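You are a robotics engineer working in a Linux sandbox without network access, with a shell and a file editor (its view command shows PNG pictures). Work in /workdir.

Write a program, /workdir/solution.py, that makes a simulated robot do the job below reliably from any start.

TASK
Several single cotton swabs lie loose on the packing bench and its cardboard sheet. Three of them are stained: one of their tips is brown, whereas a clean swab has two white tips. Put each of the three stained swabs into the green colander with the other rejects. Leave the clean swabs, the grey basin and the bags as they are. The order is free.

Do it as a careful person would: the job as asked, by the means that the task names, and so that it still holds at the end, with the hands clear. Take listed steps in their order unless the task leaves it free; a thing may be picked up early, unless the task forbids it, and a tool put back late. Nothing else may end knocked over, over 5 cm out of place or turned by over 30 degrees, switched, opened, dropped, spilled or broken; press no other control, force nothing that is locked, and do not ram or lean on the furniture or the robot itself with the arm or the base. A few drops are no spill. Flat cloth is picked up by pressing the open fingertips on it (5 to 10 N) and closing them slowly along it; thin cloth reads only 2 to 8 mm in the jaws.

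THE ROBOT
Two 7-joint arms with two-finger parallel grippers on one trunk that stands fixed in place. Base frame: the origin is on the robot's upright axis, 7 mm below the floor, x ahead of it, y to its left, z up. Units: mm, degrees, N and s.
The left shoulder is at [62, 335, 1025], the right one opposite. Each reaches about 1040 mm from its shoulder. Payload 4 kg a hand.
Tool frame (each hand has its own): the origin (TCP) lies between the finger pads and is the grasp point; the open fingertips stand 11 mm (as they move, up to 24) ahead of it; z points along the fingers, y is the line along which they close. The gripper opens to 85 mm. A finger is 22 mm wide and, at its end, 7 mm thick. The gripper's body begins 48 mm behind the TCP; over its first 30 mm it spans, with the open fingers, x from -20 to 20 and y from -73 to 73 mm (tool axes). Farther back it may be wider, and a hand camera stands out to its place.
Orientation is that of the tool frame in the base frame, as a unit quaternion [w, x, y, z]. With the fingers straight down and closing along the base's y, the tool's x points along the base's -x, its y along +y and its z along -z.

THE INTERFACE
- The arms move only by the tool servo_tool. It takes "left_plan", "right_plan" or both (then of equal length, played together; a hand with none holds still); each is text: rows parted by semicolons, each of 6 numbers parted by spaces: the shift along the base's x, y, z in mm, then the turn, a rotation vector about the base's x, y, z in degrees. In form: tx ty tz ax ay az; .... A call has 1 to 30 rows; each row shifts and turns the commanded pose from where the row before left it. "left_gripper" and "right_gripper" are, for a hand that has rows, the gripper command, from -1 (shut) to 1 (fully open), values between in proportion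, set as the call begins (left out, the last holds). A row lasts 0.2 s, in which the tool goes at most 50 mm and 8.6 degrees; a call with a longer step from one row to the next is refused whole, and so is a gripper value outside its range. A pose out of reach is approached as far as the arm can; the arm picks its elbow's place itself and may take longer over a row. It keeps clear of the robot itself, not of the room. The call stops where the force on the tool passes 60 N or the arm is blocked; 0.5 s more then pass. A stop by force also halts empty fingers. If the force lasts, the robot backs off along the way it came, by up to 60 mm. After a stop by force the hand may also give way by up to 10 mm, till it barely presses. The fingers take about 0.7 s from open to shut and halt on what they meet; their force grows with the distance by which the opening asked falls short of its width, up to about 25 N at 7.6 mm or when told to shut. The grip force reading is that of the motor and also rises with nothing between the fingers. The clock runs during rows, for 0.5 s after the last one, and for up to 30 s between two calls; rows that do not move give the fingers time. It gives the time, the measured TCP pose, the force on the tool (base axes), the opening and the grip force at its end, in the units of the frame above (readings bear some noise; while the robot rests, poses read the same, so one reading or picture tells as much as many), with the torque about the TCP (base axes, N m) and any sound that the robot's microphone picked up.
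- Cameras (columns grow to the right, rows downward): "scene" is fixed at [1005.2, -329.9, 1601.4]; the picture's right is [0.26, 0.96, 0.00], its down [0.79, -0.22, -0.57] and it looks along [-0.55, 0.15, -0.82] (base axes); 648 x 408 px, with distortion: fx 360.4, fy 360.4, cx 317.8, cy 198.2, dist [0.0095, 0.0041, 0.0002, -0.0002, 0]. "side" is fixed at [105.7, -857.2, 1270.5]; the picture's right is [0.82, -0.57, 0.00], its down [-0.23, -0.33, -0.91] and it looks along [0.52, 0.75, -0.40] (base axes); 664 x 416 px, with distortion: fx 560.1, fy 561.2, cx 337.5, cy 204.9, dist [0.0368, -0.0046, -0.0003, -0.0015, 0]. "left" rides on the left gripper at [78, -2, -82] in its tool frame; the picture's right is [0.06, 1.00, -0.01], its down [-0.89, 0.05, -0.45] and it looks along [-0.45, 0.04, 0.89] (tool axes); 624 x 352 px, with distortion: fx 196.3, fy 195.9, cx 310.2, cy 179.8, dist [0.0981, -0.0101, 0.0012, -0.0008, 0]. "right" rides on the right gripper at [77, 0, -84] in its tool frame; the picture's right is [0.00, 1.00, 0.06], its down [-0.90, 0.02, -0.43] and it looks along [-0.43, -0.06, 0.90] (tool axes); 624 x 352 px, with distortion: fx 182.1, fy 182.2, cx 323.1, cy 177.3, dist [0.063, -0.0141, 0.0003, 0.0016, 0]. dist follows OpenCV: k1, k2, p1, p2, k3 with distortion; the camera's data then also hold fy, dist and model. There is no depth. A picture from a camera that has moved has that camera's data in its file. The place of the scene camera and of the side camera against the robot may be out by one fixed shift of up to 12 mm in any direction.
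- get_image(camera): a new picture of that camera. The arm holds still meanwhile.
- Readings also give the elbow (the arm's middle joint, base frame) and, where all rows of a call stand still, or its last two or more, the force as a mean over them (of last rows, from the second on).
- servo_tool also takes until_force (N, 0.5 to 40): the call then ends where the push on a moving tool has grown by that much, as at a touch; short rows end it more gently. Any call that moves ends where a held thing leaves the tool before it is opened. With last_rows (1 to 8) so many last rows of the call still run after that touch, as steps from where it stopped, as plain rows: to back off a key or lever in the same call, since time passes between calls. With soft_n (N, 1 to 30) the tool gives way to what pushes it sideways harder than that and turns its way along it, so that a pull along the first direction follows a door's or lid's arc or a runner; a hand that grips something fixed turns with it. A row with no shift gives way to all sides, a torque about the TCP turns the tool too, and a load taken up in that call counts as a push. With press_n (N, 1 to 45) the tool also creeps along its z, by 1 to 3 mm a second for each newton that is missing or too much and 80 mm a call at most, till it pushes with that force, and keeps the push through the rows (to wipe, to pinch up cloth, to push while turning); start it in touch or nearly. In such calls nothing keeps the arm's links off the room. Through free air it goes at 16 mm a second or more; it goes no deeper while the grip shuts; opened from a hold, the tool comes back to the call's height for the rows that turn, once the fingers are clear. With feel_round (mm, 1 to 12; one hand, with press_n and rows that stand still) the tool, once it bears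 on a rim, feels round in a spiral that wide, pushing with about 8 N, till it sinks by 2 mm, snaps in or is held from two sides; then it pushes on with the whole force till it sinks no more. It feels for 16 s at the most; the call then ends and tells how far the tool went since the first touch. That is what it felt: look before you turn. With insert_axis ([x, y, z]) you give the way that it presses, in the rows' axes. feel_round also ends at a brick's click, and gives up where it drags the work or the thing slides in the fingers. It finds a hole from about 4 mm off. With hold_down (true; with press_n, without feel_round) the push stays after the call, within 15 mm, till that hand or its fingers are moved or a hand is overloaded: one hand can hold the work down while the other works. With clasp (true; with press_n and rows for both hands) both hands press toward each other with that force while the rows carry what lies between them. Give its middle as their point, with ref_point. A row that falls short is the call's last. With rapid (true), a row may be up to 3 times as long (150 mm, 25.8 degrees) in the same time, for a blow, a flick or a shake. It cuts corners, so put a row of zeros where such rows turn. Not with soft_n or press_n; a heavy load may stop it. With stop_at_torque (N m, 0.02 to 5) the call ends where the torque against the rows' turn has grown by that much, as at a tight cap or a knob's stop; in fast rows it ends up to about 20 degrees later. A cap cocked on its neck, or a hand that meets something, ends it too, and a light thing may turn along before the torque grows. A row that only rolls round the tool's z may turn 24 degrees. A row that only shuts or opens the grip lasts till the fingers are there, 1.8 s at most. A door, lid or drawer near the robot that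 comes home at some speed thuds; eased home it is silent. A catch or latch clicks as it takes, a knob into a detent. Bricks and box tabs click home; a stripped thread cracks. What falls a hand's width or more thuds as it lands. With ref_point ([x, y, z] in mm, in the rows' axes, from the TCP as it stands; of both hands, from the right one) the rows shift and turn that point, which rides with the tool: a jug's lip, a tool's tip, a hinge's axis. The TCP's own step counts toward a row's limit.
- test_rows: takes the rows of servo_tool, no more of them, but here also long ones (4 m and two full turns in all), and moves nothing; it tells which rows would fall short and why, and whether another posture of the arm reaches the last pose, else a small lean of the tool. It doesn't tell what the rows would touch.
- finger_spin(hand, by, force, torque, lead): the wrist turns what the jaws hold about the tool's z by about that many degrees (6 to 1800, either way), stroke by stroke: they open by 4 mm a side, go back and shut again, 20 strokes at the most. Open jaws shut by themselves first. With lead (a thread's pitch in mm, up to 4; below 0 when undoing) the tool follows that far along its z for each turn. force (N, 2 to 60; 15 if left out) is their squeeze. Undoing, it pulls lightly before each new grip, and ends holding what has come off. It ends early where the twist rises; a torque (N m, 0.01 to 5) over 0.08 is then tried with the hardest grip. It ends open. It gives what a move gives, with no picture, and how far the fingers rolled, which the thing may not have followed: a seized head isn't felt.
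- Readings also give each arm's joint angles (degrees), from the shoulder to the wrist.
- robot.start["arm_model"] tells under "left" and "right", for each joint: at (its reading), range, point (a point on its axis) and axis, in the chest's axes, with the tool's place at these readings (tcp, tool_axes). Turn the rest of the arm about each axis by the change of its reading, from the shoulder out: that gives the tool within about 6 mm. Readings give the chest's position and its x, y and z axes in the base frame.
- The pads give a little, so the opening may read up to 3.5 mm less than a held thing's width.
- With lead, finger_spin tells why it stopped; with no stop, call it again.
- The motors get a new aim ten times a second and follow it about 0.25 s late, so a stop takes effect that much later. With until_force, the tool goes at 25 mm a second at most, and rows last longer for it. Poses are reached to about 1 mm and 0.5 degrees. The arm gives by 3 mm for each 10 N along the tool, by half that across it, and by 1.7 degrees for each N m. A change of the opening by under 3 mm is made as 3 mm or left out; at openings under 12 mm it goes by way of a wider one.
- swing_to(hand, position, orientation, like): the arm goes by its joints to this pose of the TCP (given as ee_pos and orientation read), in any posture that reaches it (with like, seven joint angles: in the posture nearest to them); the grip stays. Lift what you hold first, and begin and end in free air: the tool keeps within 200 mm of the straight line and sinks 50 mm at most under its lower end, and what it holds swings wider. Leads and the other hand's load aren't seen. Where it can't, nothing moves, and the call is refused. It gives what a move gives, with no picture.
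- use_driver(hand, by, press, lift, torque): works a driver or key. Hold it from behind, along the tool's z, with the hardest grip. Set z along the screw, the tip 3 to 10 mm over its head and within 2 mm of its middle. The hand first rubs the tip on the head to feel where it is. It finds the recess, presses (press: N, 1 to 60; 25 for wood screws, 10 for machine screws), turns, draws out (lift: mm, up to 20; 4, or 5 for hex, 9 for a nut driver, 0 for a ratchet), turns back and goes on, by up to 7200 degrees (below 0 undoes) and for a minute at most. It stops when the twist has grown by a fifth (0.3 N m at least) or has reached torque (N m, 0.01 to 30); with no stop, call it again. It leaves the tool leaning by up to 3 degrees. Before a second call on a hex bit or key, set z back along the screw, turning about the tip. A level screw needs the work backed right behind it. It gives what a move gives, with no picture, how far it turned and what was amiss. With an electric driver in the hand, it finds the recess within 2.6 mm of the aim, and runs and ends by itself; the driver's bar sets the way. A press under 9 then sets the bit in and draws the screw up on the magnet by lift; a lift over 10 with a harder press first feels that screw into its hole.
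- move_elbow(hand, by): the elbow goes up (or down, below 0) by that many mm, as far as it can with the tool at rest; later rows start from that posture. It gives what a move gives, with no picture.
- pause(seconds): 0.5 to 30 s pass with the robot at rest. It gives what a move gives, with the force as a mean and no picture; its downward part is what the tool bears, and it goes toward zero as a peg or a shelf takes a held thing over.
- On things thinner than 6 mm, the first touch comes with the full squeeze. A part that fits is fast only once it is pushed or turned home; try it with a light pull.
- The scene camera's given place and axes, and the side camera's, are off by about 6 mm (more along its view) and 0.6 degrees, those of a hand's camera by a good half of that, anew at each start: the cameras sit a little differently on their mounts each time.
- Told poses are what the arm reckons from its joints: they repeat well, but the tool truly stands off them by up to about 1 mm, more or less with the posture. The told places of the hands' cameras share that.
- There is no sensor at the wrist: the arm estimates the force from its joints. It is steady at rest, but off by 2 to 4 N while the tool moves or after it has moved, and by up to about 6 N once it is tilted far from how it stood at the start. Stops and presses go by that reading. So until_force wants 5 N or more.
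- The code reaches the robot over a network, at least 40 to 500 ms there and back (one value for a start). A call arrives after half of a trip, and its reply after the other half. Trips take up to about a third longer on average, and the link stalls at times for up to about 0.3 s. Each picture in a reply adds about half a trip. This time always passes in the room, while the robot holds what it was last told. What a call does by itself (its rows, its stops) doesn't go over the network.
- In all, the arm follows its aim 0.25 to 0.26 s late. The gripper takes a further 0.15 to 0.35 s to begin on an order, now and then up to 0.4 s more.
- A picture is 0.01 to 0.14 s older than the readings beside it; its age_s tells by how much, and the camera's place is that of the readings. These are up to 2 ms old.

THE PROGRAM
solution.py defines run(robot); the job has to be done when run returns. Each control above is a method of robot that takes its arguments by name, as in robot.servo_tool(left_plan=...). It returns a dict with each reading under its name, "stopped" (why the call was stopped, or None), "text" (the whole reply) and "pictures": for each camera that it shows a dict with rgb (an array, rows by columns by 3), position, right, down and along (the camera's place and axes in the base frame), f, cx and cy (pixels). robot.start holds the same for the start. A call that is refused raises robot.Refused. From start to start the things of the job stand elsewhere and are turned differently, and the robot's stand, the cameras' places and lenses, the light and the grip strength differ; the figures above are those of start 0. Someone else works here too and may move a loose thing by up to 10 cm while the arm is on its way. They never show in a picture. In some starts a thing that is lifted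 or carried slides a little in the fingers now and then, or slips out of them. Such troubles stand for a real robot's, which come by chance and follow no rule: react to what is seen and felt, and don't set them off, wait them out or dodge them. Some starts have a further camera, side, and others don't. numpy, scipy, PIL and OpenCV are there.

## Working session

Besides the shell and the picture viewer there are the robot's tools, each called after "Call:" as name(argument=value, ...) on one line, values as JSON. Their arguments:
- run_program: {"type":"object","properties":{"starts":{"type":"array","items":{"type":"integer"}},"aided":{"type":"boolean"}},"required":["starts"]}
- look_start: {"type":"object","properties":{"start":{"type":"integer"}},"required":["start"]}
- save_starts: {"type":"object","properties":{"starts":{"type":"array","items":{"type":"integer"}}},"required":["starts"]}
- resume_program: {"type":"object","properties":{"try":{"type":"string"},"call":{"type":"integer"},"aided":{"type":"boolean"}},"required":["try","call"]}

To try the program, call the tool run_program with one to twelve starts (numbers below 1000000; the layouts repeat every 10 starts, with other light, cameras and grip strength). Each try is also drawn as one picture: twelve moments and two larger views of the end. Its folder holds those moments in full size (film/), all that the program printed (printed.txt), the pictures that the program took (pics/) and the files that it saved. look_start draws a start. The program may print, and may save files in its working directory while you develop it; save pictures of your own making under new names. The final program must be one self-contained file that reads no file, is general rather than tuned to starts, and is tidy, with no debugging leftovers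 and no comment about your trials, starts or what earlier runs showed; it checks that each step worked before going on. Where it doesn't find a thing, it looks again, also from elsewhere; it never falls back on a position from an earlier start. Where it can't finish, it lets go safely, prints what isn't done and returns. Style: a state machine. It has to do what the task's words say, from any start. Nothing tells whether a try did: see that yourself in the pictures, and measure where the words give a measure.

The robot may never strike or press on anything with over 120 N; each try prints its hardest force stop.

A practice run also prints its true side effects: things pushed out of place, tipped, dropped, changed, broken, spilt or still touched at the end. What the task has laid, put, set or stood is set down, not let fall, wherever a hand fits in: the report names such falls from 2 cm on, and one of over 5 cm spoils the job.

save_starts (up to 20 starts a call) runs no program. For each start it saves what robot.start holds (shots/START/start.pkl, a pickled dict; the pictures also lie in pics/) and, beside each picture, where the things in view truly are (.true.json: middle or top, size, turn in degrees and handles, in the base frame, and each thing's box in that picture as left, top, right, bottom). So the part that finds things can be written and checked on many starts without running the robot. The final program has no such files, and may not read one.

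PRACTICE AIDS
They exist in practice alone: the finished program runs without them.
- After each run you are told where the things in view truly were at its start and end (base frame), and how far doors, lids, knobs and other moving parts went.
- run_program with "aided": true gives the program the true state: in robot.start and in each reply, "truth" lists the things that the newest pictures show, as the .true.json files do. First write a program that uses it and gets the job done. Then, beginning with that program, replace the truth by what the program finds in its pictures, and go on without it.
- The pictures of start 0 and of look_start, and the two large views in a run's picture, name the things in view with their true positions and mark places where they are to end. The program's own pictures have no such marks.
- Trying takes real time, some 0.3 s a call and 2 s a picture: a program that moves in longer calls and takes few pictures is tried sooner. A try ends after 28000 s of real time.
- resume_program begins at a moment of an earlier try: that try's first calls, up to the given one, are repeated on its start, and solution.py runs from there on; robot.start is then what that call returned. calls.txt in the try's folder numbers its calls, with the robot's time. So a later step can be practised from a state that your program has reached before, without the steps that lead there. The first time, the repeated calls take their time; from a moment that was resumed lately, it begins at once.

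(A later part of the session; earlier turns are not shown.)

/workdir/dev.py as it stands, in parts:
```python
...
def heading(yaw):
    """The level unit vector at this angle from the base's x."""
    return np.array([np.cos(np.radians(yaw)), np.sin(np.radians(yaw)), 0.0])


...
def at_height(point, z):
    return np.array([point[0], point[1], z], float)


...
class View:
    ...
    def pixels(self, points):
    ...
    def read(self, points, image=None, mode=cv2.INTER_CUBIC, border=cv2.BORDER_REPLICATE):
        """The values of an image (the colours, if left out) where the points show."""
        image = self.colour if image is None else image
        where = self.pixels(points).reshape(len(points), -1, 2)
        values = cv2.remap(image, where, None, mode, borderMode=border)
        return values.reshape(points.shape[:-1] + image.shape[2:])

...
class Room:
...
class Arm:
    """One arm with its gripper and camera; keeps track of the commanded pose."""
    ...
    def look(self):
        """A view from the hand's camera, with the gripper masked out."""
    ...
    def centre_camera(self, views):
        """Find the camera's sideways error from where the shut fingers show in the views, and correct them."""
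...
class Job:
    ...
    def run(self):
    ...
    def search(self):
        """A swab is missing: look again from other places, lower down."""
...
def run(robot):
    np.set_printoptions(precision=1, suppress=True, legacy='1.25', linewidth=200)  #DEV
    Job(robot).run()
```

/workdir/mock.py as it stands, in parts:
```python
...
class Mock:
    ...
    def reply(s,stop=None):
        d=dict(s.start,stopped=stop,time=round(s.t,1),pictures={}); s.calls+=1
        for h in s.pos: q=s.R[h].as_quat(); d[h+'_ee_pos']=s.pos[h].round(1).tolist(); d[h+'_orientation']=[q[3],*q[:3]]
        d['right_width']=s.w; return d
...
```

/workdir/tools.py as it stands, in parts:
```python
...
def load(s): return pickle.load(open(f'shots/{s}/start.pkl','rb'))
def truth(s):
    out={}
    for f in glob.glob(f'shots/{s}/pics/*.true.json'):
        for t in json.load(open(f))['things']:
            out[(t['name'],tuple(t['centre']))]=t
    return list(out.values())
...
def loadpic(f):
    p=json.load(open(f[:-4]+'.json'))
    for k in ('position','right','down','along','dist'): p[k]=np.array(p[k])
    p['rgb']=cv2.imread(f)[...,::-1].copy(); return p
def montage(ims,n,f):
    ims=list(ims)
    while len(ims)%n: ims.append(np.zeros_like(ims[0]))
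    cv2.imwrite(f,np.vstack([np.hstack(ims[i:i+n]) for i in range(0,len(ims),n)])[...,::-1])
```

View /workdir/runs/005_start44/film.png

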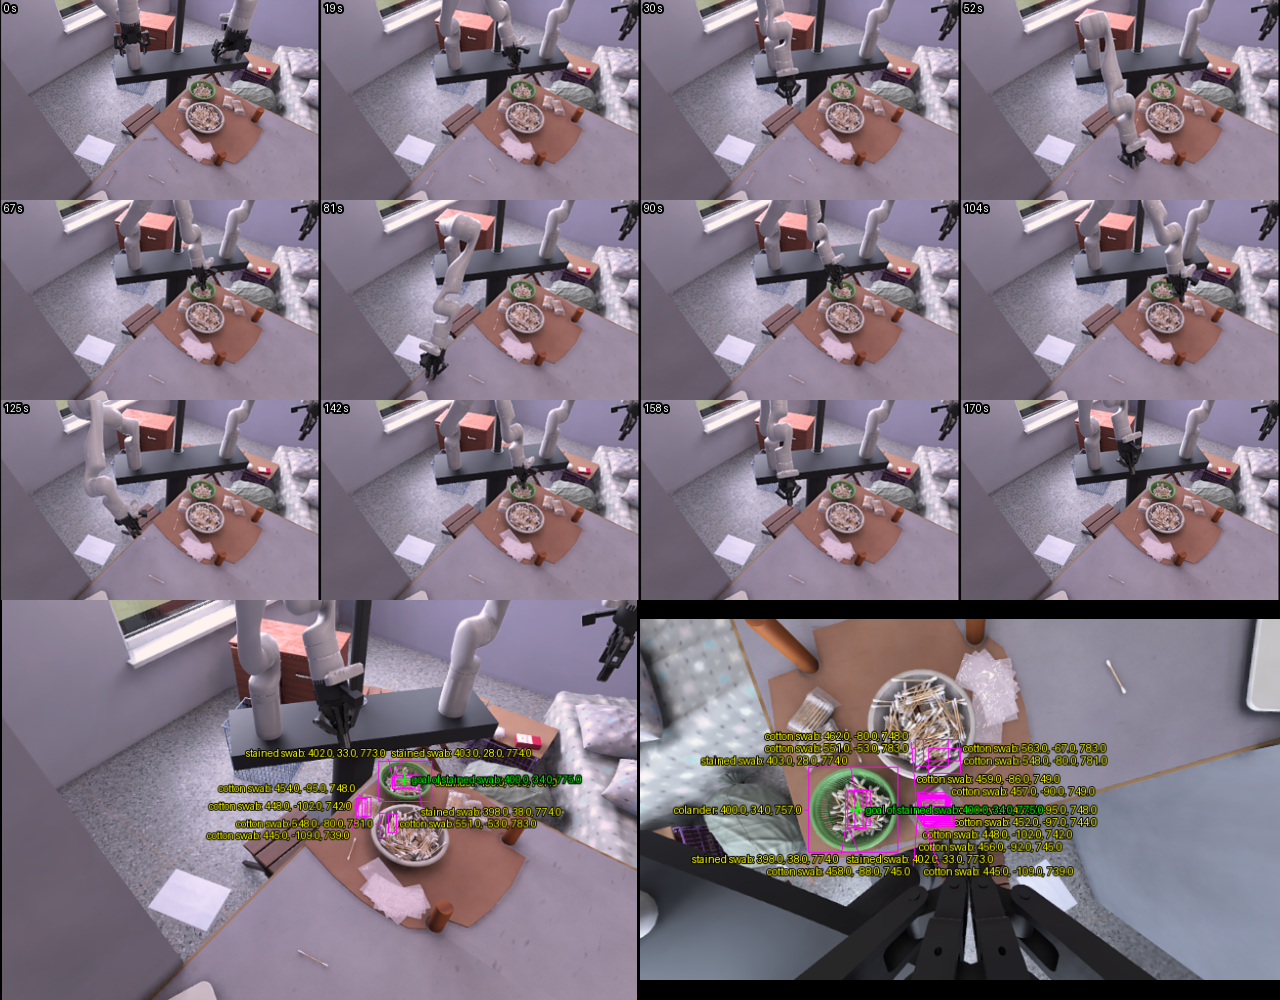

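```bash
cd /workdir && for s in 43 48; do echo == $s; grep -v '^  seen.*False False' runs/005_start$s/printed.txt | grep -v '^    ' | grep -v STATE | cut -c1-600 | head -70; done; ls runs/005_start44/pics | head -8; python3 -c "
from tools import *
ims=[]
for s in (42,43,44,48):
    f=sorted(glob.glob(f'runs/005_start{s}/pics/*_right.png'))
    ims+= [loadpic(f[k])['rgb'] for k in (2,3)]
montage(ims,2,'/tmp/m.png')"
```

```text
== 43
camera error [-2.  -2.  -2.  -2.  -2.  -2.  -1.8 -1.8 -1.8 -1.8 -1.8 -1.8 -1.8 -1.8 -1.8 -1.8 -1.8 -1.8 -1.8 -1.8 -1.8 -1.8 -1.8]
edge 1038.058 -50.0 -109.5
edge 563.2392 -140.0 -142.5
wall 0.6702270829609657 726.0
basin 0.9010958
edge 1036.0408 -50.0 -109.5
edge 567.4056 -140.0 -142.5
wall 0.6749999844959998 729.0
basin 0.90355915
ROOM 719.8666666666668 Room(bench=718.0675231127199, colander=Drum(top=array([416.1,  19.8, 775.5]), radius=75.24000000000001), basin=Drum(top=array([600.1, -32.2, 790.1]), radius=105.0), wall=Edge(point=array([ 800.8, -609. ,  718.1]), yaw=-50.0), posts=[Drum(top=array([829. , -44. , 820.1]), radius=24.0)], edges=[Edge(point=array([332.3, -50.6, 718.1]), yaw=-50.0), Edge(point=array([324.5, 129. , 718.1]), yaw=-140.0)])
  seen [ 625. -306.  721.] -130 True False wood 0.15 shine 0.24 over 0.00 tan 0.17 c0 0.02 c1 0.03 dB 0.44 dR 0.28 yel 0.15 rg 0.05 out 0.06
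  seen [ 807. -249.  721.] -160 True True wood 0.11 shine 0.24 over 0.01 tan 0.15 c0 0.02 c1 0.03 dB 0.65 dR 0.33 yel 0.17 rg 0.10 out 0.27
  seen [ 805. -247.  721.] -159 True True wood 0.12 shine 0.24 over 0.01 tan 0.14 c0 0.02 c1 0.03 dB 0.55 dR 0.25 yel 0.12 rg 0.07 out 0.20
  seen [ 913. -358.  721.] 171 True True wood 0.10 shine 0.24 over 0.01 tan 0.13 c0 0.02 c1 0.03 dB 0.73 dR 0.37 yel 0.15 rg 0.09 out 0.30
  seen [ 806. -248.  721.] -160 True True wood 0.12 shine 0.22 over 0.00 tan 0.10 c0 0.02 c1 0.03 dB 0.43 dR 0.30 yel 0.10 rg 0.06 out 0.20
  seen [ 913. -358.  721.] 171 True True wood 0.10 shine 0.26 over 0.00 tan 0.11 c0 0.02 c1 0.03 dB 0.58 dR 0.31 yel 0.11 rg 0.06 out 0.27
  seen [ 913. -359.  721.] 169 True True wood 0.06 shine 0.19 over 0.02 tan 0.08 c0 0.02 c1 0.02 dB 0.51 dR 0.31 yel 0.06 rg 0.03 out 0.28
  seen [ 806. -250.  721.] -162 True True wood 0.04 shine 0.13 over 0.00 tan 0.10 c0 0.02 c1 0.02 dB 0.58 dR 0.36 yel 0.09 rg 0.06 out 0.36
  seen [ 625. -309.  721.] -131 True True wood 0.10 shine 0.21 over 0.01 tan 0.09 c0 0.02 c1 0.03 dB 0.45 dR 0.32 yel 0.09 rg 0.06 out 0.17
  seen [ 807. -249.  721.] -161 True True wood 0.10 shine 0.18 over 0.00 tan 0.09 c0 0.02 c1 0.02 dB 0.51 dR 0.31 yel 0.11 rg 0.07 out 0.29
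  seen [ 626. -307.  721.] -129 True True wood 0.14 shine 0.28 over 0.00 tan 0.11 c0 0.02 c1 0.02 dB 0.53 dR 0.30 yel 0.10 rg 0.05 out 0.17
  seen [ 459. -193.  721.] 137 True True wood 0.04 shine 0.03 over 0.00 tan 0.16 c0 0.03 c1 0.04 dB 0.38 dR 0.10 yel 0.24 rg 0.12 out 0.16
  near [ 594.2 -183.1  720.6] -31 False False wood 0.27 shine 0.48 over 0.00 tan 0.31 c0 0.03 c1 0.04 dB 0.05 dR -0.04 yel 0.01 rg 0.02 out -0.84
  near [ 428.7 -158.6  720.6] 126 False False wood 0.20 shine 0.04 over 0.12 tan 0.10 c0 0.08 c1 0.08 dB 0.03 dR 0.01 yel 0.03 rg -0.00 out -0.00
  near [ 591.4 -179.2  720.6] -30 False False wood 0.24 shine 0.50 over 0.00 tan 0.27 c0 0.03 c1 0.04 dB 0.03 dR -0.10 yel -0.02 rg 0.01 out -0.84
  near [ 856.7 -412.   720.6] -26 False False wood 0.18 shine 0.32 over 0.01 tan 0.17 c0 0.03 c1 0.03 dB 0.02 dR -0.09 yel 0.01 rg 0.01 out -0.26
  near [ 909.4 -356.5  720.6] 170 True True wood 0.17 shine 0.28 over 0.01 tan 0.18 c0 0.02 c1 0.03 dB 0.70 dR 0.36 yel 0.25 rg 0.14 out 0.30
  near [ 623.5 -307.5  720.6] -130 True True wood 0.14 shine 0.24 over 0.01 tan 0.12 c0 0.02 c1 0.03 dB 0.60 dR 0.41 yel 0.18 rg 0.09 out 0.24
  grasp Grasp(pose=Pose(tip=array([ 623.5, -307.5,  718.1]), yaw=50.00000000000001, pitch=22), opening=20.0, choice=(0, 22, 0)) 8.554771445234547
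  between (array([-1.4, -0.1,  0. ]), True, {'wood': 0.26488876, 'shine': 0.36641318, 'over': 0.0020160675, 'tan': 0.21524763107299805, 'c0': 0.04283333, 'c1': 0.11593342, 'dB': 0.6129451, 'dR': 0.24315691, 'yel': 0.21149635314941406, 'rg': 0.0900106430053711, 'out': 0.12608576}) touch 2.756775844681556
  rim Drum(top=array([416.8,  20.8, 775.5]), radius=74.48) 0.60274494
  rim Drum(top=array([416.3,  19.9, 775.5]), radius=74.48) 0.58414024
  near [ 856.3 -411.9  720.6] -26 False False wood 0.16 shine 0.33 over 0.00 tan 0.16 c0 0.03 c1 0.03 dB 0.04 dR -0.08 yel 0.00 rg 0.01 out -0.25
  near [ 912.3 -357.2  720.6] 170 True True wood 0.17 shine 0.28 over 0.00 tan 0.16 c0 0.03 c1 0.03 dB 0.72 dR 0.38 yel 0.21 rg 0.10 out 0.38
  near [ 805.6 -248.9  720.6] -161 True True wood 0.13 shine 0.24 over 0.00 tan 0.13 c0 0.03 c1 0.03 dB 0.61 dR 0.38 yel 0.15 rg 0.08 out 0.33
  grasp Grasp(pose=Pose(tip=array([ 805.6, -248.9,  718.1]), yaw=18.999999999999993, pitch=22), opening=20.0, choice=(0, 22, 0)) inf
  between (array([0.6, 1.3, 0. ]), True, {'wood': 0.23220015, 'shine': 0.22368723, 'over': 0.0, 'tan': 0.26067543029785156, 'c0': 0.04492998, 'c1': 0.081605434, 'dB': 0.44284487, 'dR': 0.3928175, 'yel': 0.26880836486816406, 'rg': 0.09922456741333008, 'out': 0.2467956}) touch 2.764706481395592
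  rim Drum(top=array([416.2,  19.9, 775.5]), radius=74.48) 0.60247946
  rim Drum(top=array([417.1,  20.3, 775.5]), radius=73.72000000000001) 0.5831344
  near [ 856.9 -412.1  720.6] -25 False False wood 0.16 shine 0.31 over 0.00 tan 0.14 c0 0.03 c1 0.03 dB 0.10 dR 0.03 yel -0.04 rg -0.00 out -0.25
  near [ 913.3 -358.   720.6] 170 True True wood 0.18 shine 0.27 over 0.00 tan 0.17 c0 0.02 c1 0.02 dB 0.59 dR 0.38 yel 0.19 rg 0.08 out 0.32
  grasp Grasp(pose=Pose(tip=array([ 913.3, -358. ,  718.1]), yaw=-9.99999999999997, pitch=32), opening=20.0, choice=(0, 32, 0)) inf
  between (array([-1. ,  0.2,  0. ]), True, {'wood': 0.3352518, 'shine': 0.4022318, 'over': 0.0, 'tan': 0.26359033584594727, 'c0': 0.04849243, 'c1': 0.16393566, 'dB': 0.65195847, 'dR': 0.29057312, 'yel': 0.3031764030456543, 'rg': 0.11634159088134766, 'out': 0.32900912}) touch 2.867679225060897
  rim Drum(top=array([416.9,  20.4, 775.5]), radius=74.48) 0.5863412
  rim Drum(top=array([416.5,  20. , 775.5]), radius=74.48) 0.57976264
Done: the stained swabs are in the colander, and none is left on the bench.
== 48
camera error [2.2 2.2 1.8 2.  2.  2.2 2.2 2.2 2.2 2.2 2.2 2.2 2.2 2.2 2.2 2.2 2.2 2.2 2.  2.2 2.  2.  2.2]
edge 978.4932 -42.0 -109.5
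edge 666.1473 -132.0 -148.5
wall 0.37800752620947986 567.0
basin 0.9064132
edge 1005.78394 -41.5 -109.5
edge 659.8587 -132.0 -142.5
wall 0.39685431624797574 576.0
basin 0.90174603
ROOM 718.2666666666667 Room(bench=722.9319162629563, colander=Drum(top=array([372.1,  56.2, 779.8]), radius=74.48), basin=Drum(top=array([556.1,  32.2, 794.9]), radius=105.0), wall=Edge(point=array([ 730.9, -407.5,  722.9]), yaw=-41.5), posts=[], edges=[Edge(point=array([299.5, -25.8, 722.9]), yaw=-41.5), Edge(point=array([266.2, 151.6, 722.9]), yaw=-132.0)])
  seen [ 612. -226.  725.] -115 True True wood 0.18 shine 0.35 over 0.00 tan 0.20 c0 0.01 c1 0.04 dB 0.70 dR 0.43 yel 0.23 rg 0.13 out 0.13
  seen [ 793. -151.  725.] -150 True True wood 0.13 shine 0.29 over -0.00 tan 0.20 c0 0.01 c1 0.03 dB 0.69 dR 0.35 yel 0.23 rg 0.11 out 0.30
  seen [ 758. -356.  725.] -96 True True wood 0.18 shine 0.34 over 0.00 tan 0.13 c0 0.02 c1 0.02 dB 0.51 dR 0.36 yel 0.14 rg 0.09 out 0.11
  seen [ 792. -150.  725.] -153 True True wood 0.10 shine 0.28 over 0.00 tan 0.12 c0 0.01 c1 0.01 dB 0.61 dR 0.36 yel 0.15 rg 0.09 out 0.32
  seen [ 758. -356.  725.] -96 True True wood 0.21 shine 0.29 over 0.00 tan 0.14 c0 0.01 c1 0.02 dB 0.57 dR 0.42 yel 0.16 rg 0.09 out 0.20
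  seen [ 792. -152.  725.] -154 True True wood 0.04 shine 0.17 over 0.00 tan 0.14 c0 0.01 c1 0.02 dB 0.79 dR 0.49 yel 0.18 rg 0.10 out 0.54
  seen [ 757. -355.  725.] -96 True True wood 0.22 shine 0.43 over 0.00 tan 0.15 c0 0.01 c1 0.02 dB 0.63 dR 0.43 yel 0.18 rg 0.11 out 0.18
  seen [ 609. -227.  725.] -115 True True wood 0.12 shine 0.21 over 0.00 tan 0.13 c0 0.01 c1 0.01 dB 0.62 dR 0.42 yel 0.18 rg 0.10 out 0.28
  seen [ 789. -152.  725.] -153 True True wood 0.12 shine 0.25 over 0.00 tan 0.14 c0 0.01 c1 0.01 dB 0.72 dR 0.43 yel 0.17 rg 0.11 out 0.43
  seen [ 758. -355.  725.] -96 True False wood 0.29 shine 0.40 over 0.00 tan 0.19 c0 0.01 c1 0.03 dB 0.55 dR 0.44 yel 0.18 rg 0.10 out 0.04
  seen [ 610. -224.  725.] -114 True True wood 0.16 shine 0.35 over 0.00 tan 0.16 c0 0.01 c1 0.02 dB 0.63 dR 0.42 yel 0.20 rg 0.11 out 0.16
  near [ 758.9 -355.7  725.4] -96 True False wood 0.34 shine 0.40 over 0.01 tan 0.17 c0 0.01 c1 0.04 dB 0.55 dR 0.47 yel 0.18 rg 0.08 out 0.07
  near [429.9 -72.2 725.4] 156 False False wood 0.33 shine 0.24 over 0.15 tan 0.13 c0 0.05 c1 0.18 dB 0.05 dR 0.14 yel -0.00 rg -0.00 out -0.19
  near [ 816.4 -265.9  725.4] -47 False False wood 0.19 shine 0.35 over 0.00 tan 0.21 c0 0.01 c1 0.04 dB -0.00 dR -0.06 yel 0.00 rg 0.00 out -0.34
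  near [ 569.4 -111.6  725.4] 159 False False wood 0.17 shine 0.36 over 0.00 tan 0.32 c0 0.01 c1 0.05 dB -0.00 dR -0.09 yel 0.03 rg 0.01 out -0.71
  near [ 610.6 -224.6  725.4] -115 True True wood 0.16 shine 0.29 over 0.00 tan 0.15 c0 0.01 c1 0.02 dB 0.63 dR 0.41 yel 0.22 rg 0.12 out 0.22
  grasp Grasp(pose=Pose(tip=array([ 605.1, -236.4,  722.9]), yaw=64.99999999999999, pitch=22), opening=20.0, choice=(0, 22, 13)) 6.542811405102743
  between (array([0.4, 0.9, 0. ]), True, {'wood': 0.20977116, 'shine': 0.49679863, 'over': 0.021077156, 'tan': 0.2656383514404297, 'c0': 0.030311108, 'c1': 0.31534028, 'dB': 0.61936903, 'dR': 0.34933996, 'yel': 0.2808055877685547, 'rg': 0.12959527969360352, 'out': 0.25048095}) touch -6.107752293837052
  rim Drum(top=array([371.9,  57.7, 779.8]), radius=74.48) 0.60323125
  rim Drum(top=array([372.5,  58.8, 779.8]), radius=73.72000000000001) 0.5822327
  near [ 816.6 -264.5  725.4] -47 False False wood 0.20 shine 0.35 over 0.00 tan 0.18 c0 0.01 c1 0.02 dB 0.01 dR -0.11 yel 0.00 rg 0.00 out -0.34
  near [ 792.7 -149.9  725.4] -152 True True wood 0.17 shine 0.28 over 0.00 tan 0.19 c0 0.01 c1 0.01 dB 0.59 dR 0.41 yel 0.24 rg 0.13 out 0.31
  grasp Grasp(pose=Pose(tip=array([ 792.7, -149.9,  722.9]), yaw=28.0, pitch=22), opening=20.0, choice=(0, 22, 0)) inf
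  between (array([-0.5,  0.9,  0. ]), True, {'wood': 0.21455374, 'shine': 0.38135594, 'over': 0.0, 'tan': 0.274446964263916, 'c0': 0.030303001, 'c1': 0.11010051, 'dB': 0.5571685, 'dR': 0.28897667, 'yel': 0.35473060607910156, 'rg': 0.16706418991088867, 'out': 0.31792158}) touch -5.998907760318275
  rim Drum(top=array([372.6,  57.7, 779.8]), radius=74.48) 0.60173774
  rim Drum(top=array([372.7,  58.3, 779.8]), radius=73.72000000000001) 0.5788461
  near [ 758.7 -350.5  725.4] -96 True False wood 0.23 shine 0.34 over 0.01 tan 0.14 c0 0.02 c1 0.02 dB 0.45 dR 0.39 yel 0.16 rg 0.08 out 0.03
  grasp Grasp(pose=Pose(tip=array([ 758.7, -350.5,  722.9]), yaw=-81.0, pitch=42), opening=22.857323128438775, choice=(15, 42, 0)) 16.852014340557503
  between (array([ 1. , -0.1,  0. ]), True, {'wood': 0.33918142, 'shine': 0.35632813, 'over': 0.003326416, 'tan': 0.1848459243774414, 'c0': 0.0328331, 'c1': 0.04833412, 'dB': 0.8791685, 'dR': 0.3289714, 'yel': 0.16948270797729492, 'rg': 0.07721471786499023, 'out': -0.06302631}) touch -5.807636051133954
  rim Drum(top=array([371.5,  57.1, 779.8]), radius=73.72000000000001) 0.54623395
  rim Drum(top=array([370. ,  56.8, 779.8]), radius=73.72000000000001) 0.56637555
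Done: the stained swabs are in the colander, and none is left on the bench.
000_left.json
000_left.png
000_right.json
000_right.png
000_scene.json
000_scene.png
000_side.json
000_side.png
```

View /tmp/m.png

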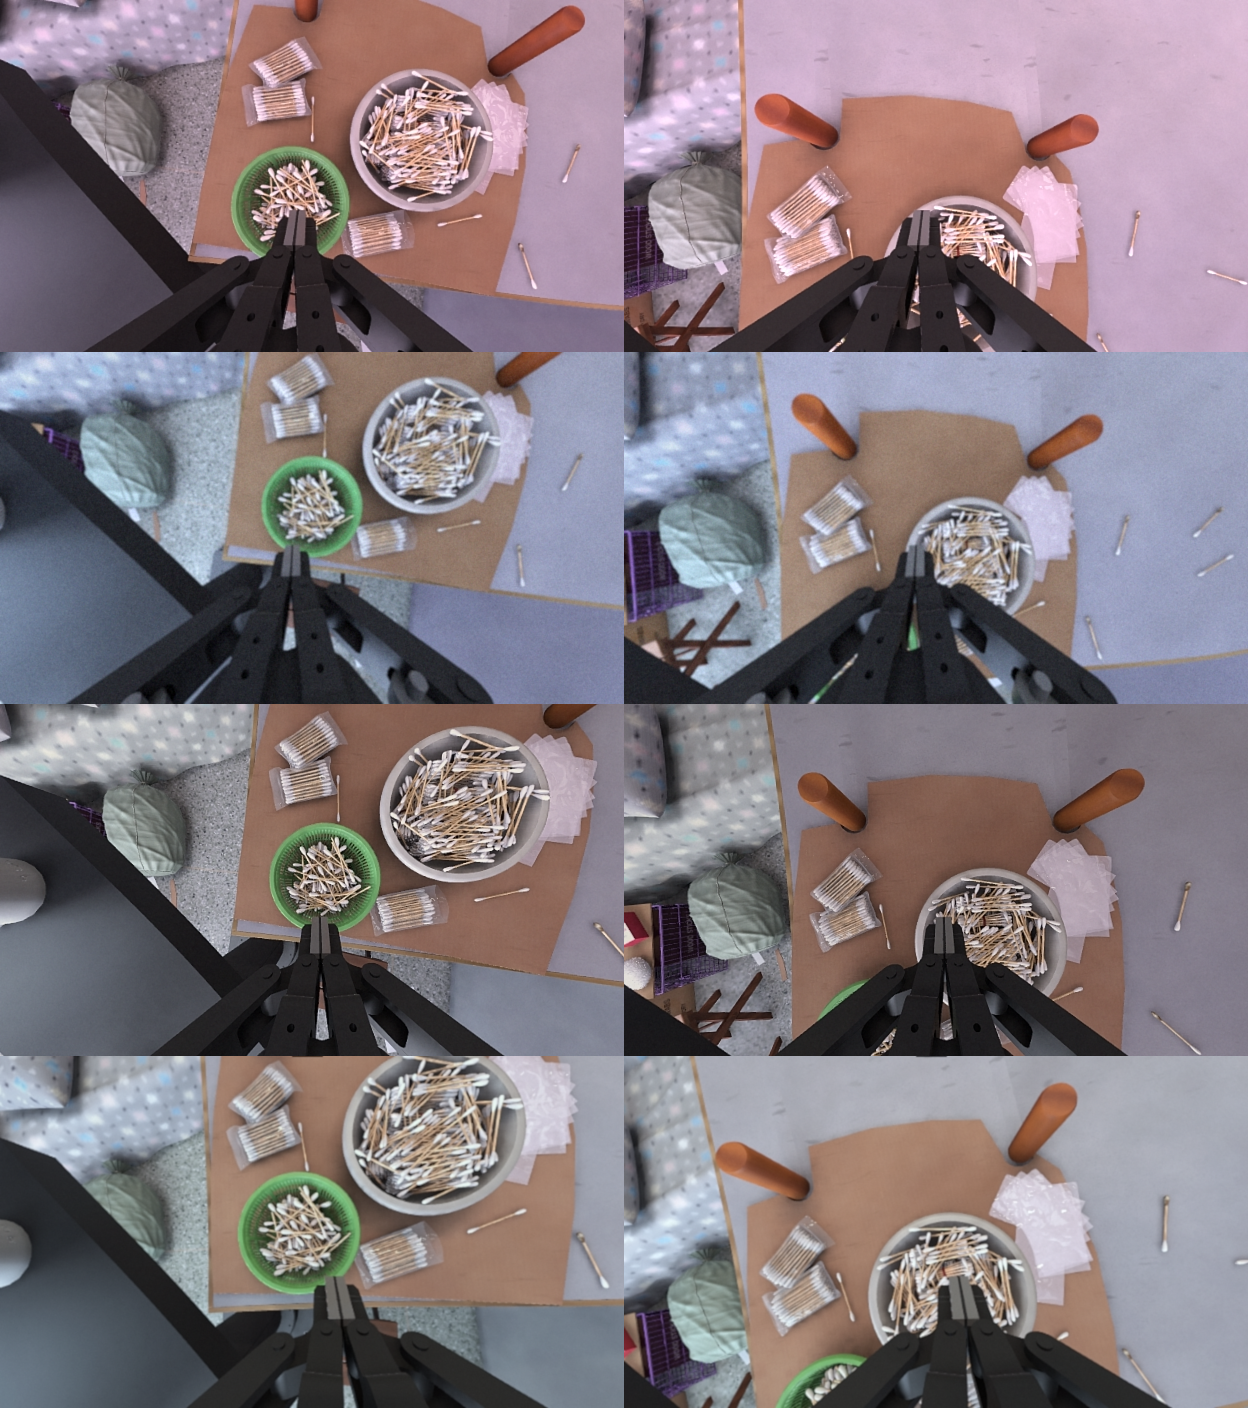

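```bash
cd /workdir && cat > replay.py <<'EOF'
from tools import *
import re, ast, dev as S, types
np.set_printoptions(precision=1,suppress=True,legacy='1.25',linewidth=200)
class Fake:
    def __init__(s): s.start=dict(load(0))
    def get_image(s,camera): return {'pictures':{'right':s.pic}}
def views(run):
    """all the views of a run, with the state they were taken in"""
    txt=open(run+'/printed.txt').read(); f=sorted(glob.glob(run+'/pics/*_right.png'))[1:]
    r=Fake(); arm=S.Arm(r,'right'); out=[]; st=None
    for l in txt.split('\n'):
        if l.startswith('STATE'): st=l.split()[1]
        if 'LOOK' in l:
            p,q,w=re.match(r'\s*LOOK (\[.*?\]) (\[.*?\]) (\S+)',l).groups()
            arm.reply.update(right_ee_pos=eval(p),right_orientation=eval(q),right_width=float(w))
            r.pic=loadpic(f[len(out)]); v=arm.look(); v.state=st; v.rgb=r.pic['rgb']; v.file=f[len(out)]; out.append(v)
        if l.startswith('camera error'):
            import io,contextlib
            with contextlib.redirect_stdout(io.StringIO()): arm.centre_camera([v for v in out if v.state=='measure_room'])
    bench=float(re.search(r'Room\(bench=([\d.]+)',txt).group(1))
    return out,bench
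def runs(): return [r for r in sorted(glob.glob('runs/*_start*')) if int(r[5:8])>=5 and 'Room(' in open(r+'/printed.txt').read()]
def layout(run): return int(run.split('start')[1])%10
def frame(run):
    c=[t for t in truth(layout(run)) if t['name']=='colander'][0]
    return np.array(c['centre']),c['yaw']
EOF
python3 -c "
from replay import *
ims=[]
for r in runs():
    V,b=views(r); o,a=frame(r)
    for v in V[3:6]:
        im=v.rgb.copy()
        for u in (575,740):
            P=S.at_height(o+u*S.heading(a)-110*S.heading(a+90),b)+np.arange(0,150,20)[:,None]*S.UP
            for q in v.pixels(P): cv2.circle(im,(int(q[0]),int(q[1])),2,(255,0,0),-1)
        ims.append(im)
montage(ims,3,'/tmp/m.png')"
```

```text
    LOOK [447.6, -171.5, 1001.2] [-0.049, 0.952, 0.209, 0.221] 0.0
    LOOK [355.6, -9.6, 890.1] [-0.09, 0.889, 0.398, 0.206] 0.0
    LOOK [579.3, 40.1, 889.7] [-0.072, 0.927, 0.301, 0.213] 0.0
    LOOK [729.9, -168.9, 890.5] [-0.03, 0.967, 0.122, 0.224] 0.0
    LOOK [728.1, -381.6, 890.0] [0.008, 0.974, -0.032, 0.225] 0.0
    LOOK [538.6, -301.0, 890.4] [-0.007, 0.973, 0.036, 0.227] 0.0
    LOOK [398.8, -185.3, 890.1] [-0.041, 0.958, 0.204, 0.195] 0.0
    LOOK [550.8, -365.5, 799.3] [-0.101, 0.832, 0.52, 0.163] 20.0
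    LOOK [572.9, -313.4, 742.0] [-0.102, 0.828, 0.527, 0.162] 20.0
    LOOK [359.2, 12.1, 822.6] [-0.081, 0.891, 0.412, 0.173] 2.0
    LOOK [359.5, 11.8, 797.0] [-0.081, 0.891, 0.412, 0.174] 2.0
    LOOK [701.4, -268.5, 800.1] [-0.034, 0.965, 0.179, 0.187] 20.0
    LOOK [753.6, -247.3, 741.9] [-0.035, 0.966, 0.179, 0.186] 20.0
    LOOK [365.2, 6.3, 823.2] [-0.08, 0.891, 0.412, 0.174] 2.0
    LOOK [365.3, 6.3, 795.8] [-0.08, 0.891, 0.411, 0.174] 2.0
    LOOK [763.2, -487.1, 800.7] [-0.001, 0.981, -0.001, 0.193] 20.0
    LOOK [815.2, -485.7, 741.9] [-0.001, 0.981, 0.0, 0.192] 20.0
    LOOK [352.4, 18.6, 823.0] [-0.08, 0.892, 0.41, 0.173] 2.0
    LOOK [352.2, 18.3, 796.2] [-0.081, 0.892, 0.41, 0.173] 2.0
    LOOK [355.3, -9.4, 890.3] [-0.09, 0.89, 0.398, 0.204] 0.0
    LOOK [578.9, 39.6, 889.7] [-0.071, 0.927, 0.302, 0.213] 0.0
    LOOK [730.6, -168.9, 889.9] [-0.027, 0.967, 0.12, 0.222] 0.0
    LOOK [729.2, -381.7, 890.2] [0.007, 0.974, -0.031, 0.226] 0.0
    LOOK [539.4, -300.9, 890.2] [-0.009, 0.974, 0.033, 0.225] 0.0
    LOOK [399.3, -184.2, 889.8] [-0.042, 0.958, 0.206, 0.195] 0.0
    LOOK [447.7, -171.4, 1001.4] [-0.05, 0.952, 0.209, 0.218] 0.0
    LOOK [352.3, -10.1, 905.9] [-0.092, 0.89, 0.397, 0.205] 0.0
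    LOOK [576.0, 39.3, 905.5] [-0.069, 0.927, 0.304, 0.212] 0.0
    LOOK [726.4, -169.3, 906.2] [-0.029, 0.967, 0.12, 0.224] 0.0
    LOOK [725.3, -382.1, 906.0] [0.006, 0.974, -0.034, 0.225] 0.0
    LOOK [535.6, -302.2, 906.3] [-0.008, 0.974, 0.033, 0.223] 0.0
    LOOK [395.6, -185.7, 906.2] [-0.044, 0.956, 0.201, 0.211] 0.0
    LOOK [417.4, -153.9, 803.6] [0.073, 0.914, -0.359, 0.177] 20.0
    LOOK [590.2, -351.0, 804.3] [-0.081, 0.885, 0.423, 0.175] 20.0
    LOOK [622.3, -308.2, 747.2] [-0.081, 0.89, 0.414, 0.174] 20.0
    LOOK [415.3, 19.4, 829.3] [-0.073, 0.907, 0.375, 0.176] 1.9
    LOOK [415.3, 19.1, 802.9] [-0.073, 0.907, 0.375, 0.175] 1.9
    LOOK [751.4, -267.8, 805.4] [-0.035, 0.965, 0.181, 0.186] 20.0
    LOOK [803.7, -249.0, 747.2] [-0.032, 0.968, 0.165, 0.186] 20.0
    LOOK [422.7, 13.3, 829.2] [-0.073, 0.908, 0.373, 0.177] 1.9
    LOOK [422.4, 13.2, 802.5] [-0.073, 0.908, 0.373, 0.177] 1.9
    LOOK [839.3, -346.2, 804.6] [0.024, 0.958, -0.078, 0.276] 20.0
    LOOK [909.0, -357.2, 747.1] [0.025, 0.957, -0.085, 0.277] 20.0
    LOOK [405.8, 22.7, 829.5] [-0.105, 0.888, 0.368, 0.255] 1.9
    LOOK [406.2, 22.8, 802.5] [-0.105, 0.888, 0.368, 0.255] 1.9
    LOOK [350.8, -11.0, 894.5] [-0.09, 0.891, 0.395, 0.204] 0.0
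    LOOK [574.8, 38.8, 894.5] [-0.069, 0.927, 0.302, 0.21] 0.0
    LOOK [726.4, -169.8, 894.5] [-0.027, 0.967, 0.12, 0.221] 0.0
    LOOK [724.8, -382.9, 894.9] [0.006, 0.974, -0.034, 0.224] 0.0
    LOOK [534.6, -301.8, 894.4] [-0.009, 0.974, 0.036, 0.226] 0.0
    LOOK [395.2, -186.5, 894.0] [-0.042, 0.957, 0.205, 0.202] 0.0
    LOOK [447.7, -170.9, 1001.5] [-0.047, 0.951, 0.21, 0.221] 0.0
    LOOK [357.3, -1.9, 909.3] [-0.092, 0.889, 0.397, 0.207] 0.0
    LOOK [580.8, 47.6, 909.4] [-0.072, 0.926, 0.302, 0.214] 0.0
    LOOK [731.5, -161.8, 908.8] [-0.03, 0.967, 0.121, 0.223] 0.0
    LOOK [730.7, -374.5, 908.8] [0.007, 0.974, -0.033, 0.226] 0.0
    LOOK [540.7, -294.5, 909.5] [-0.01, 0.974, 0.034, 0.224] 0.0
    LOOK [400.7, -177.8, 909.5] [-0.045, 0.955, 0.204, 0.212] 0.0
    LOOK [739.8, -247.6, 810.4] [-0.034, 0.965, 0.181, 0.186] 19.9
    LOOK [791.3, -228.1, 753.0] [-0.033, 0.966, 0.174, 0.187] 19.9
    LOOK [399.0, 34.9, 835.3] [-0.077, 0.9, 0.391, 0.176] 1.9
    LOOK [399.1, 34.6, 808.6] [-0.077, 0.9, 0.391, 0.175] 1.9
    LOOK [730.6, -457.3, 810.3] [0.1, 0.898, -0.304, 0.303] 19.9
    LOOK [790.4, -507.8, 752.5] [0.098, 0.901, -0.295, 0.303] 19.9
    LOOK [400.6, 25.3, 834.8] [-0.102, 0.898, 0.302, 0.302] 1.9
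    LOOK [400.7, 24.9, 808.4] [-0.102, 0.898, 0.302, 0.302] 1.9
    LOOK [357.2, -1.6, 900.9] [-0.09, 0.891, 0.395, 0.205] 0.0
    LOOK [580.2, 47.1, 900.3] [-0.071, 0.927, 0.299, 0.213] 0.0
    LOOK [731.2, -161.4, 900.6] [-0.03, 0.967, 0.119, 0.223] 0.0
    LOOK [730.4, -374.6, 900.9] [0.006, 0.974, -0.035, 0.225] 0.0
    LOOK [540.2, -294.4, 901.0] [-0.007, 0.974, 0.032, 0.224] 0.0
    LOOK [400.3, -177.9, 900.4] [-0.044, 0.957, 0.2, 0.205] 0.0
    LOOK [624.7, -367.1, 810.3] [-0.124, 0.746, 0.638, 0.146] 19.9
    LOOK [631.0, -314.9, 752.9] [-0.126, 0.741, 0.643, 0.145] 19.9
    LOOK [393.7, 40.9, 835.3] [-0.077, 0.9, 0.392, 0.173] 1.9
    LOOK [394.0, 40.2, 808.7] [-0.078, 0.9, 0.392, 0.172] 1.9
    LOOK [357.3, -2.1, 901.1] [-0.092, 0.891, 0.395, 0.205] 0.0
    LOOK [580.9, 47.5, 900.5] [-0.069, 0.927, 0.301, 0.212] 0.0
    LOOK [732.7, -160.8, 900.3] [-0.027, 0.968, 0.12, 0.22] 0.0
    LOOK [730.9, -373.9, 900.8] [0.007, 0.974, -0.035, 0.223] 0.0
    LOOK [540.7, -293.6, 901.1] [-0.009, 0.974, 0.035, 0.224] 0.0
    LOOK [400.5, -177.8, 901.0] [-0.042, 0.957, 0.201, 0.203] 0.0
    LOOK [447.8, -171.1, 1001.4] [-0.047, 0.951, 0.212, 0.22] 0.0
    LOOK [355.2, -9.5, 904.4] [-0.089, 0.89, 0.397, 0.206] 0.0
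    LOOK [578.2, 39.9, 904.3] [-0.07, 0.927, 0.302, 0.213] 0.0
    LOOK [729.2, -168.9, 904.8] [-0.028, 0.967, 0.12, 0.223] 0.0
    LOOK [727.8, -381.9, 904.4] [0.007, 0.974, -0.031, 0.226] 0.0
    LOOK [538.3, -301.2, 904.6] [-0.007, 0.974, 0.032, 0.225] 0.0
    LOOK [398.1, -185.4, 904.5] [-0.046, 0.955, 0.201, 0.212] 0.0
    LOOK [587.8, -277.2, 809.2] [-0.104, 0.827, 0.528, 0.162] 19.9
    LOOK [605.1, -237.4, 743.2] [-0.103, 0.828, 0.527, 0.162] 19.9
    LOOK [371.0, 55.8, 825.2] [-0.082, 0.884, 0.429, 0.168] 2.0
    LOOK [371.4, 55.6, 798.3] [-0.082, 0.884, 0.428, 0.168] 2.0
    LOOK [743.5, -178.9, 809.5] [-0.048, 0.949, 0.254, 0.183] 19.9
    LOOK [791.8, -150.5, 743.3] [-0.045, 0.952, 0.241, 0.183] 19.9
    LOOK [377.2, 51.7, 824.8] [-0.084, 0.884, 0.426, 0.173] 2.0
    LOOK [377.8, 51.7, 798.2] [-0.084, 0.884, 0.426, 0.173] 2.0
    LOOK [740.6, -255.4, 806.9] [0.26, 0.694, -0.598, 0.305] 19.9
    LOOK [757.5, -341.3, 742.3] [0.234, 0.707, -0.609, 0.273] 23.2
    LOOK [360.7, 60.2, 823.5] [-0.099, 0.897, 0.257, 0.344] 2.0
    LOOK [360.9, 60.0, 796.8] [-0.099, 0.898, 0.257, 0.344] 2.0
    LOOK [355.1, -10.5, 899.6] [-0.093, 0.89, 0.396, 0.207] 0.0
    LOOK [577.4, 38.7, 899.5] [-0.073, 0.927, 0.301, 0.213] 0.0
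    LOOK [729.0, -169.5, 899.4] [-0.032, 0.967, 0.122, 0.222] 0.0
    LOOK [723.6, -311.1, 899.4] [0.006, 0.974, -0.032, 0.222] 0.0
    LOOK [538.2, -303.1, 899.7] [-0.009, 0.974, 0.033, 0.226] 0.0
    LOOK [398.6, -187.1, 899.7] [-0.045, 0.957, 0.204, 0.203] 0.0
```

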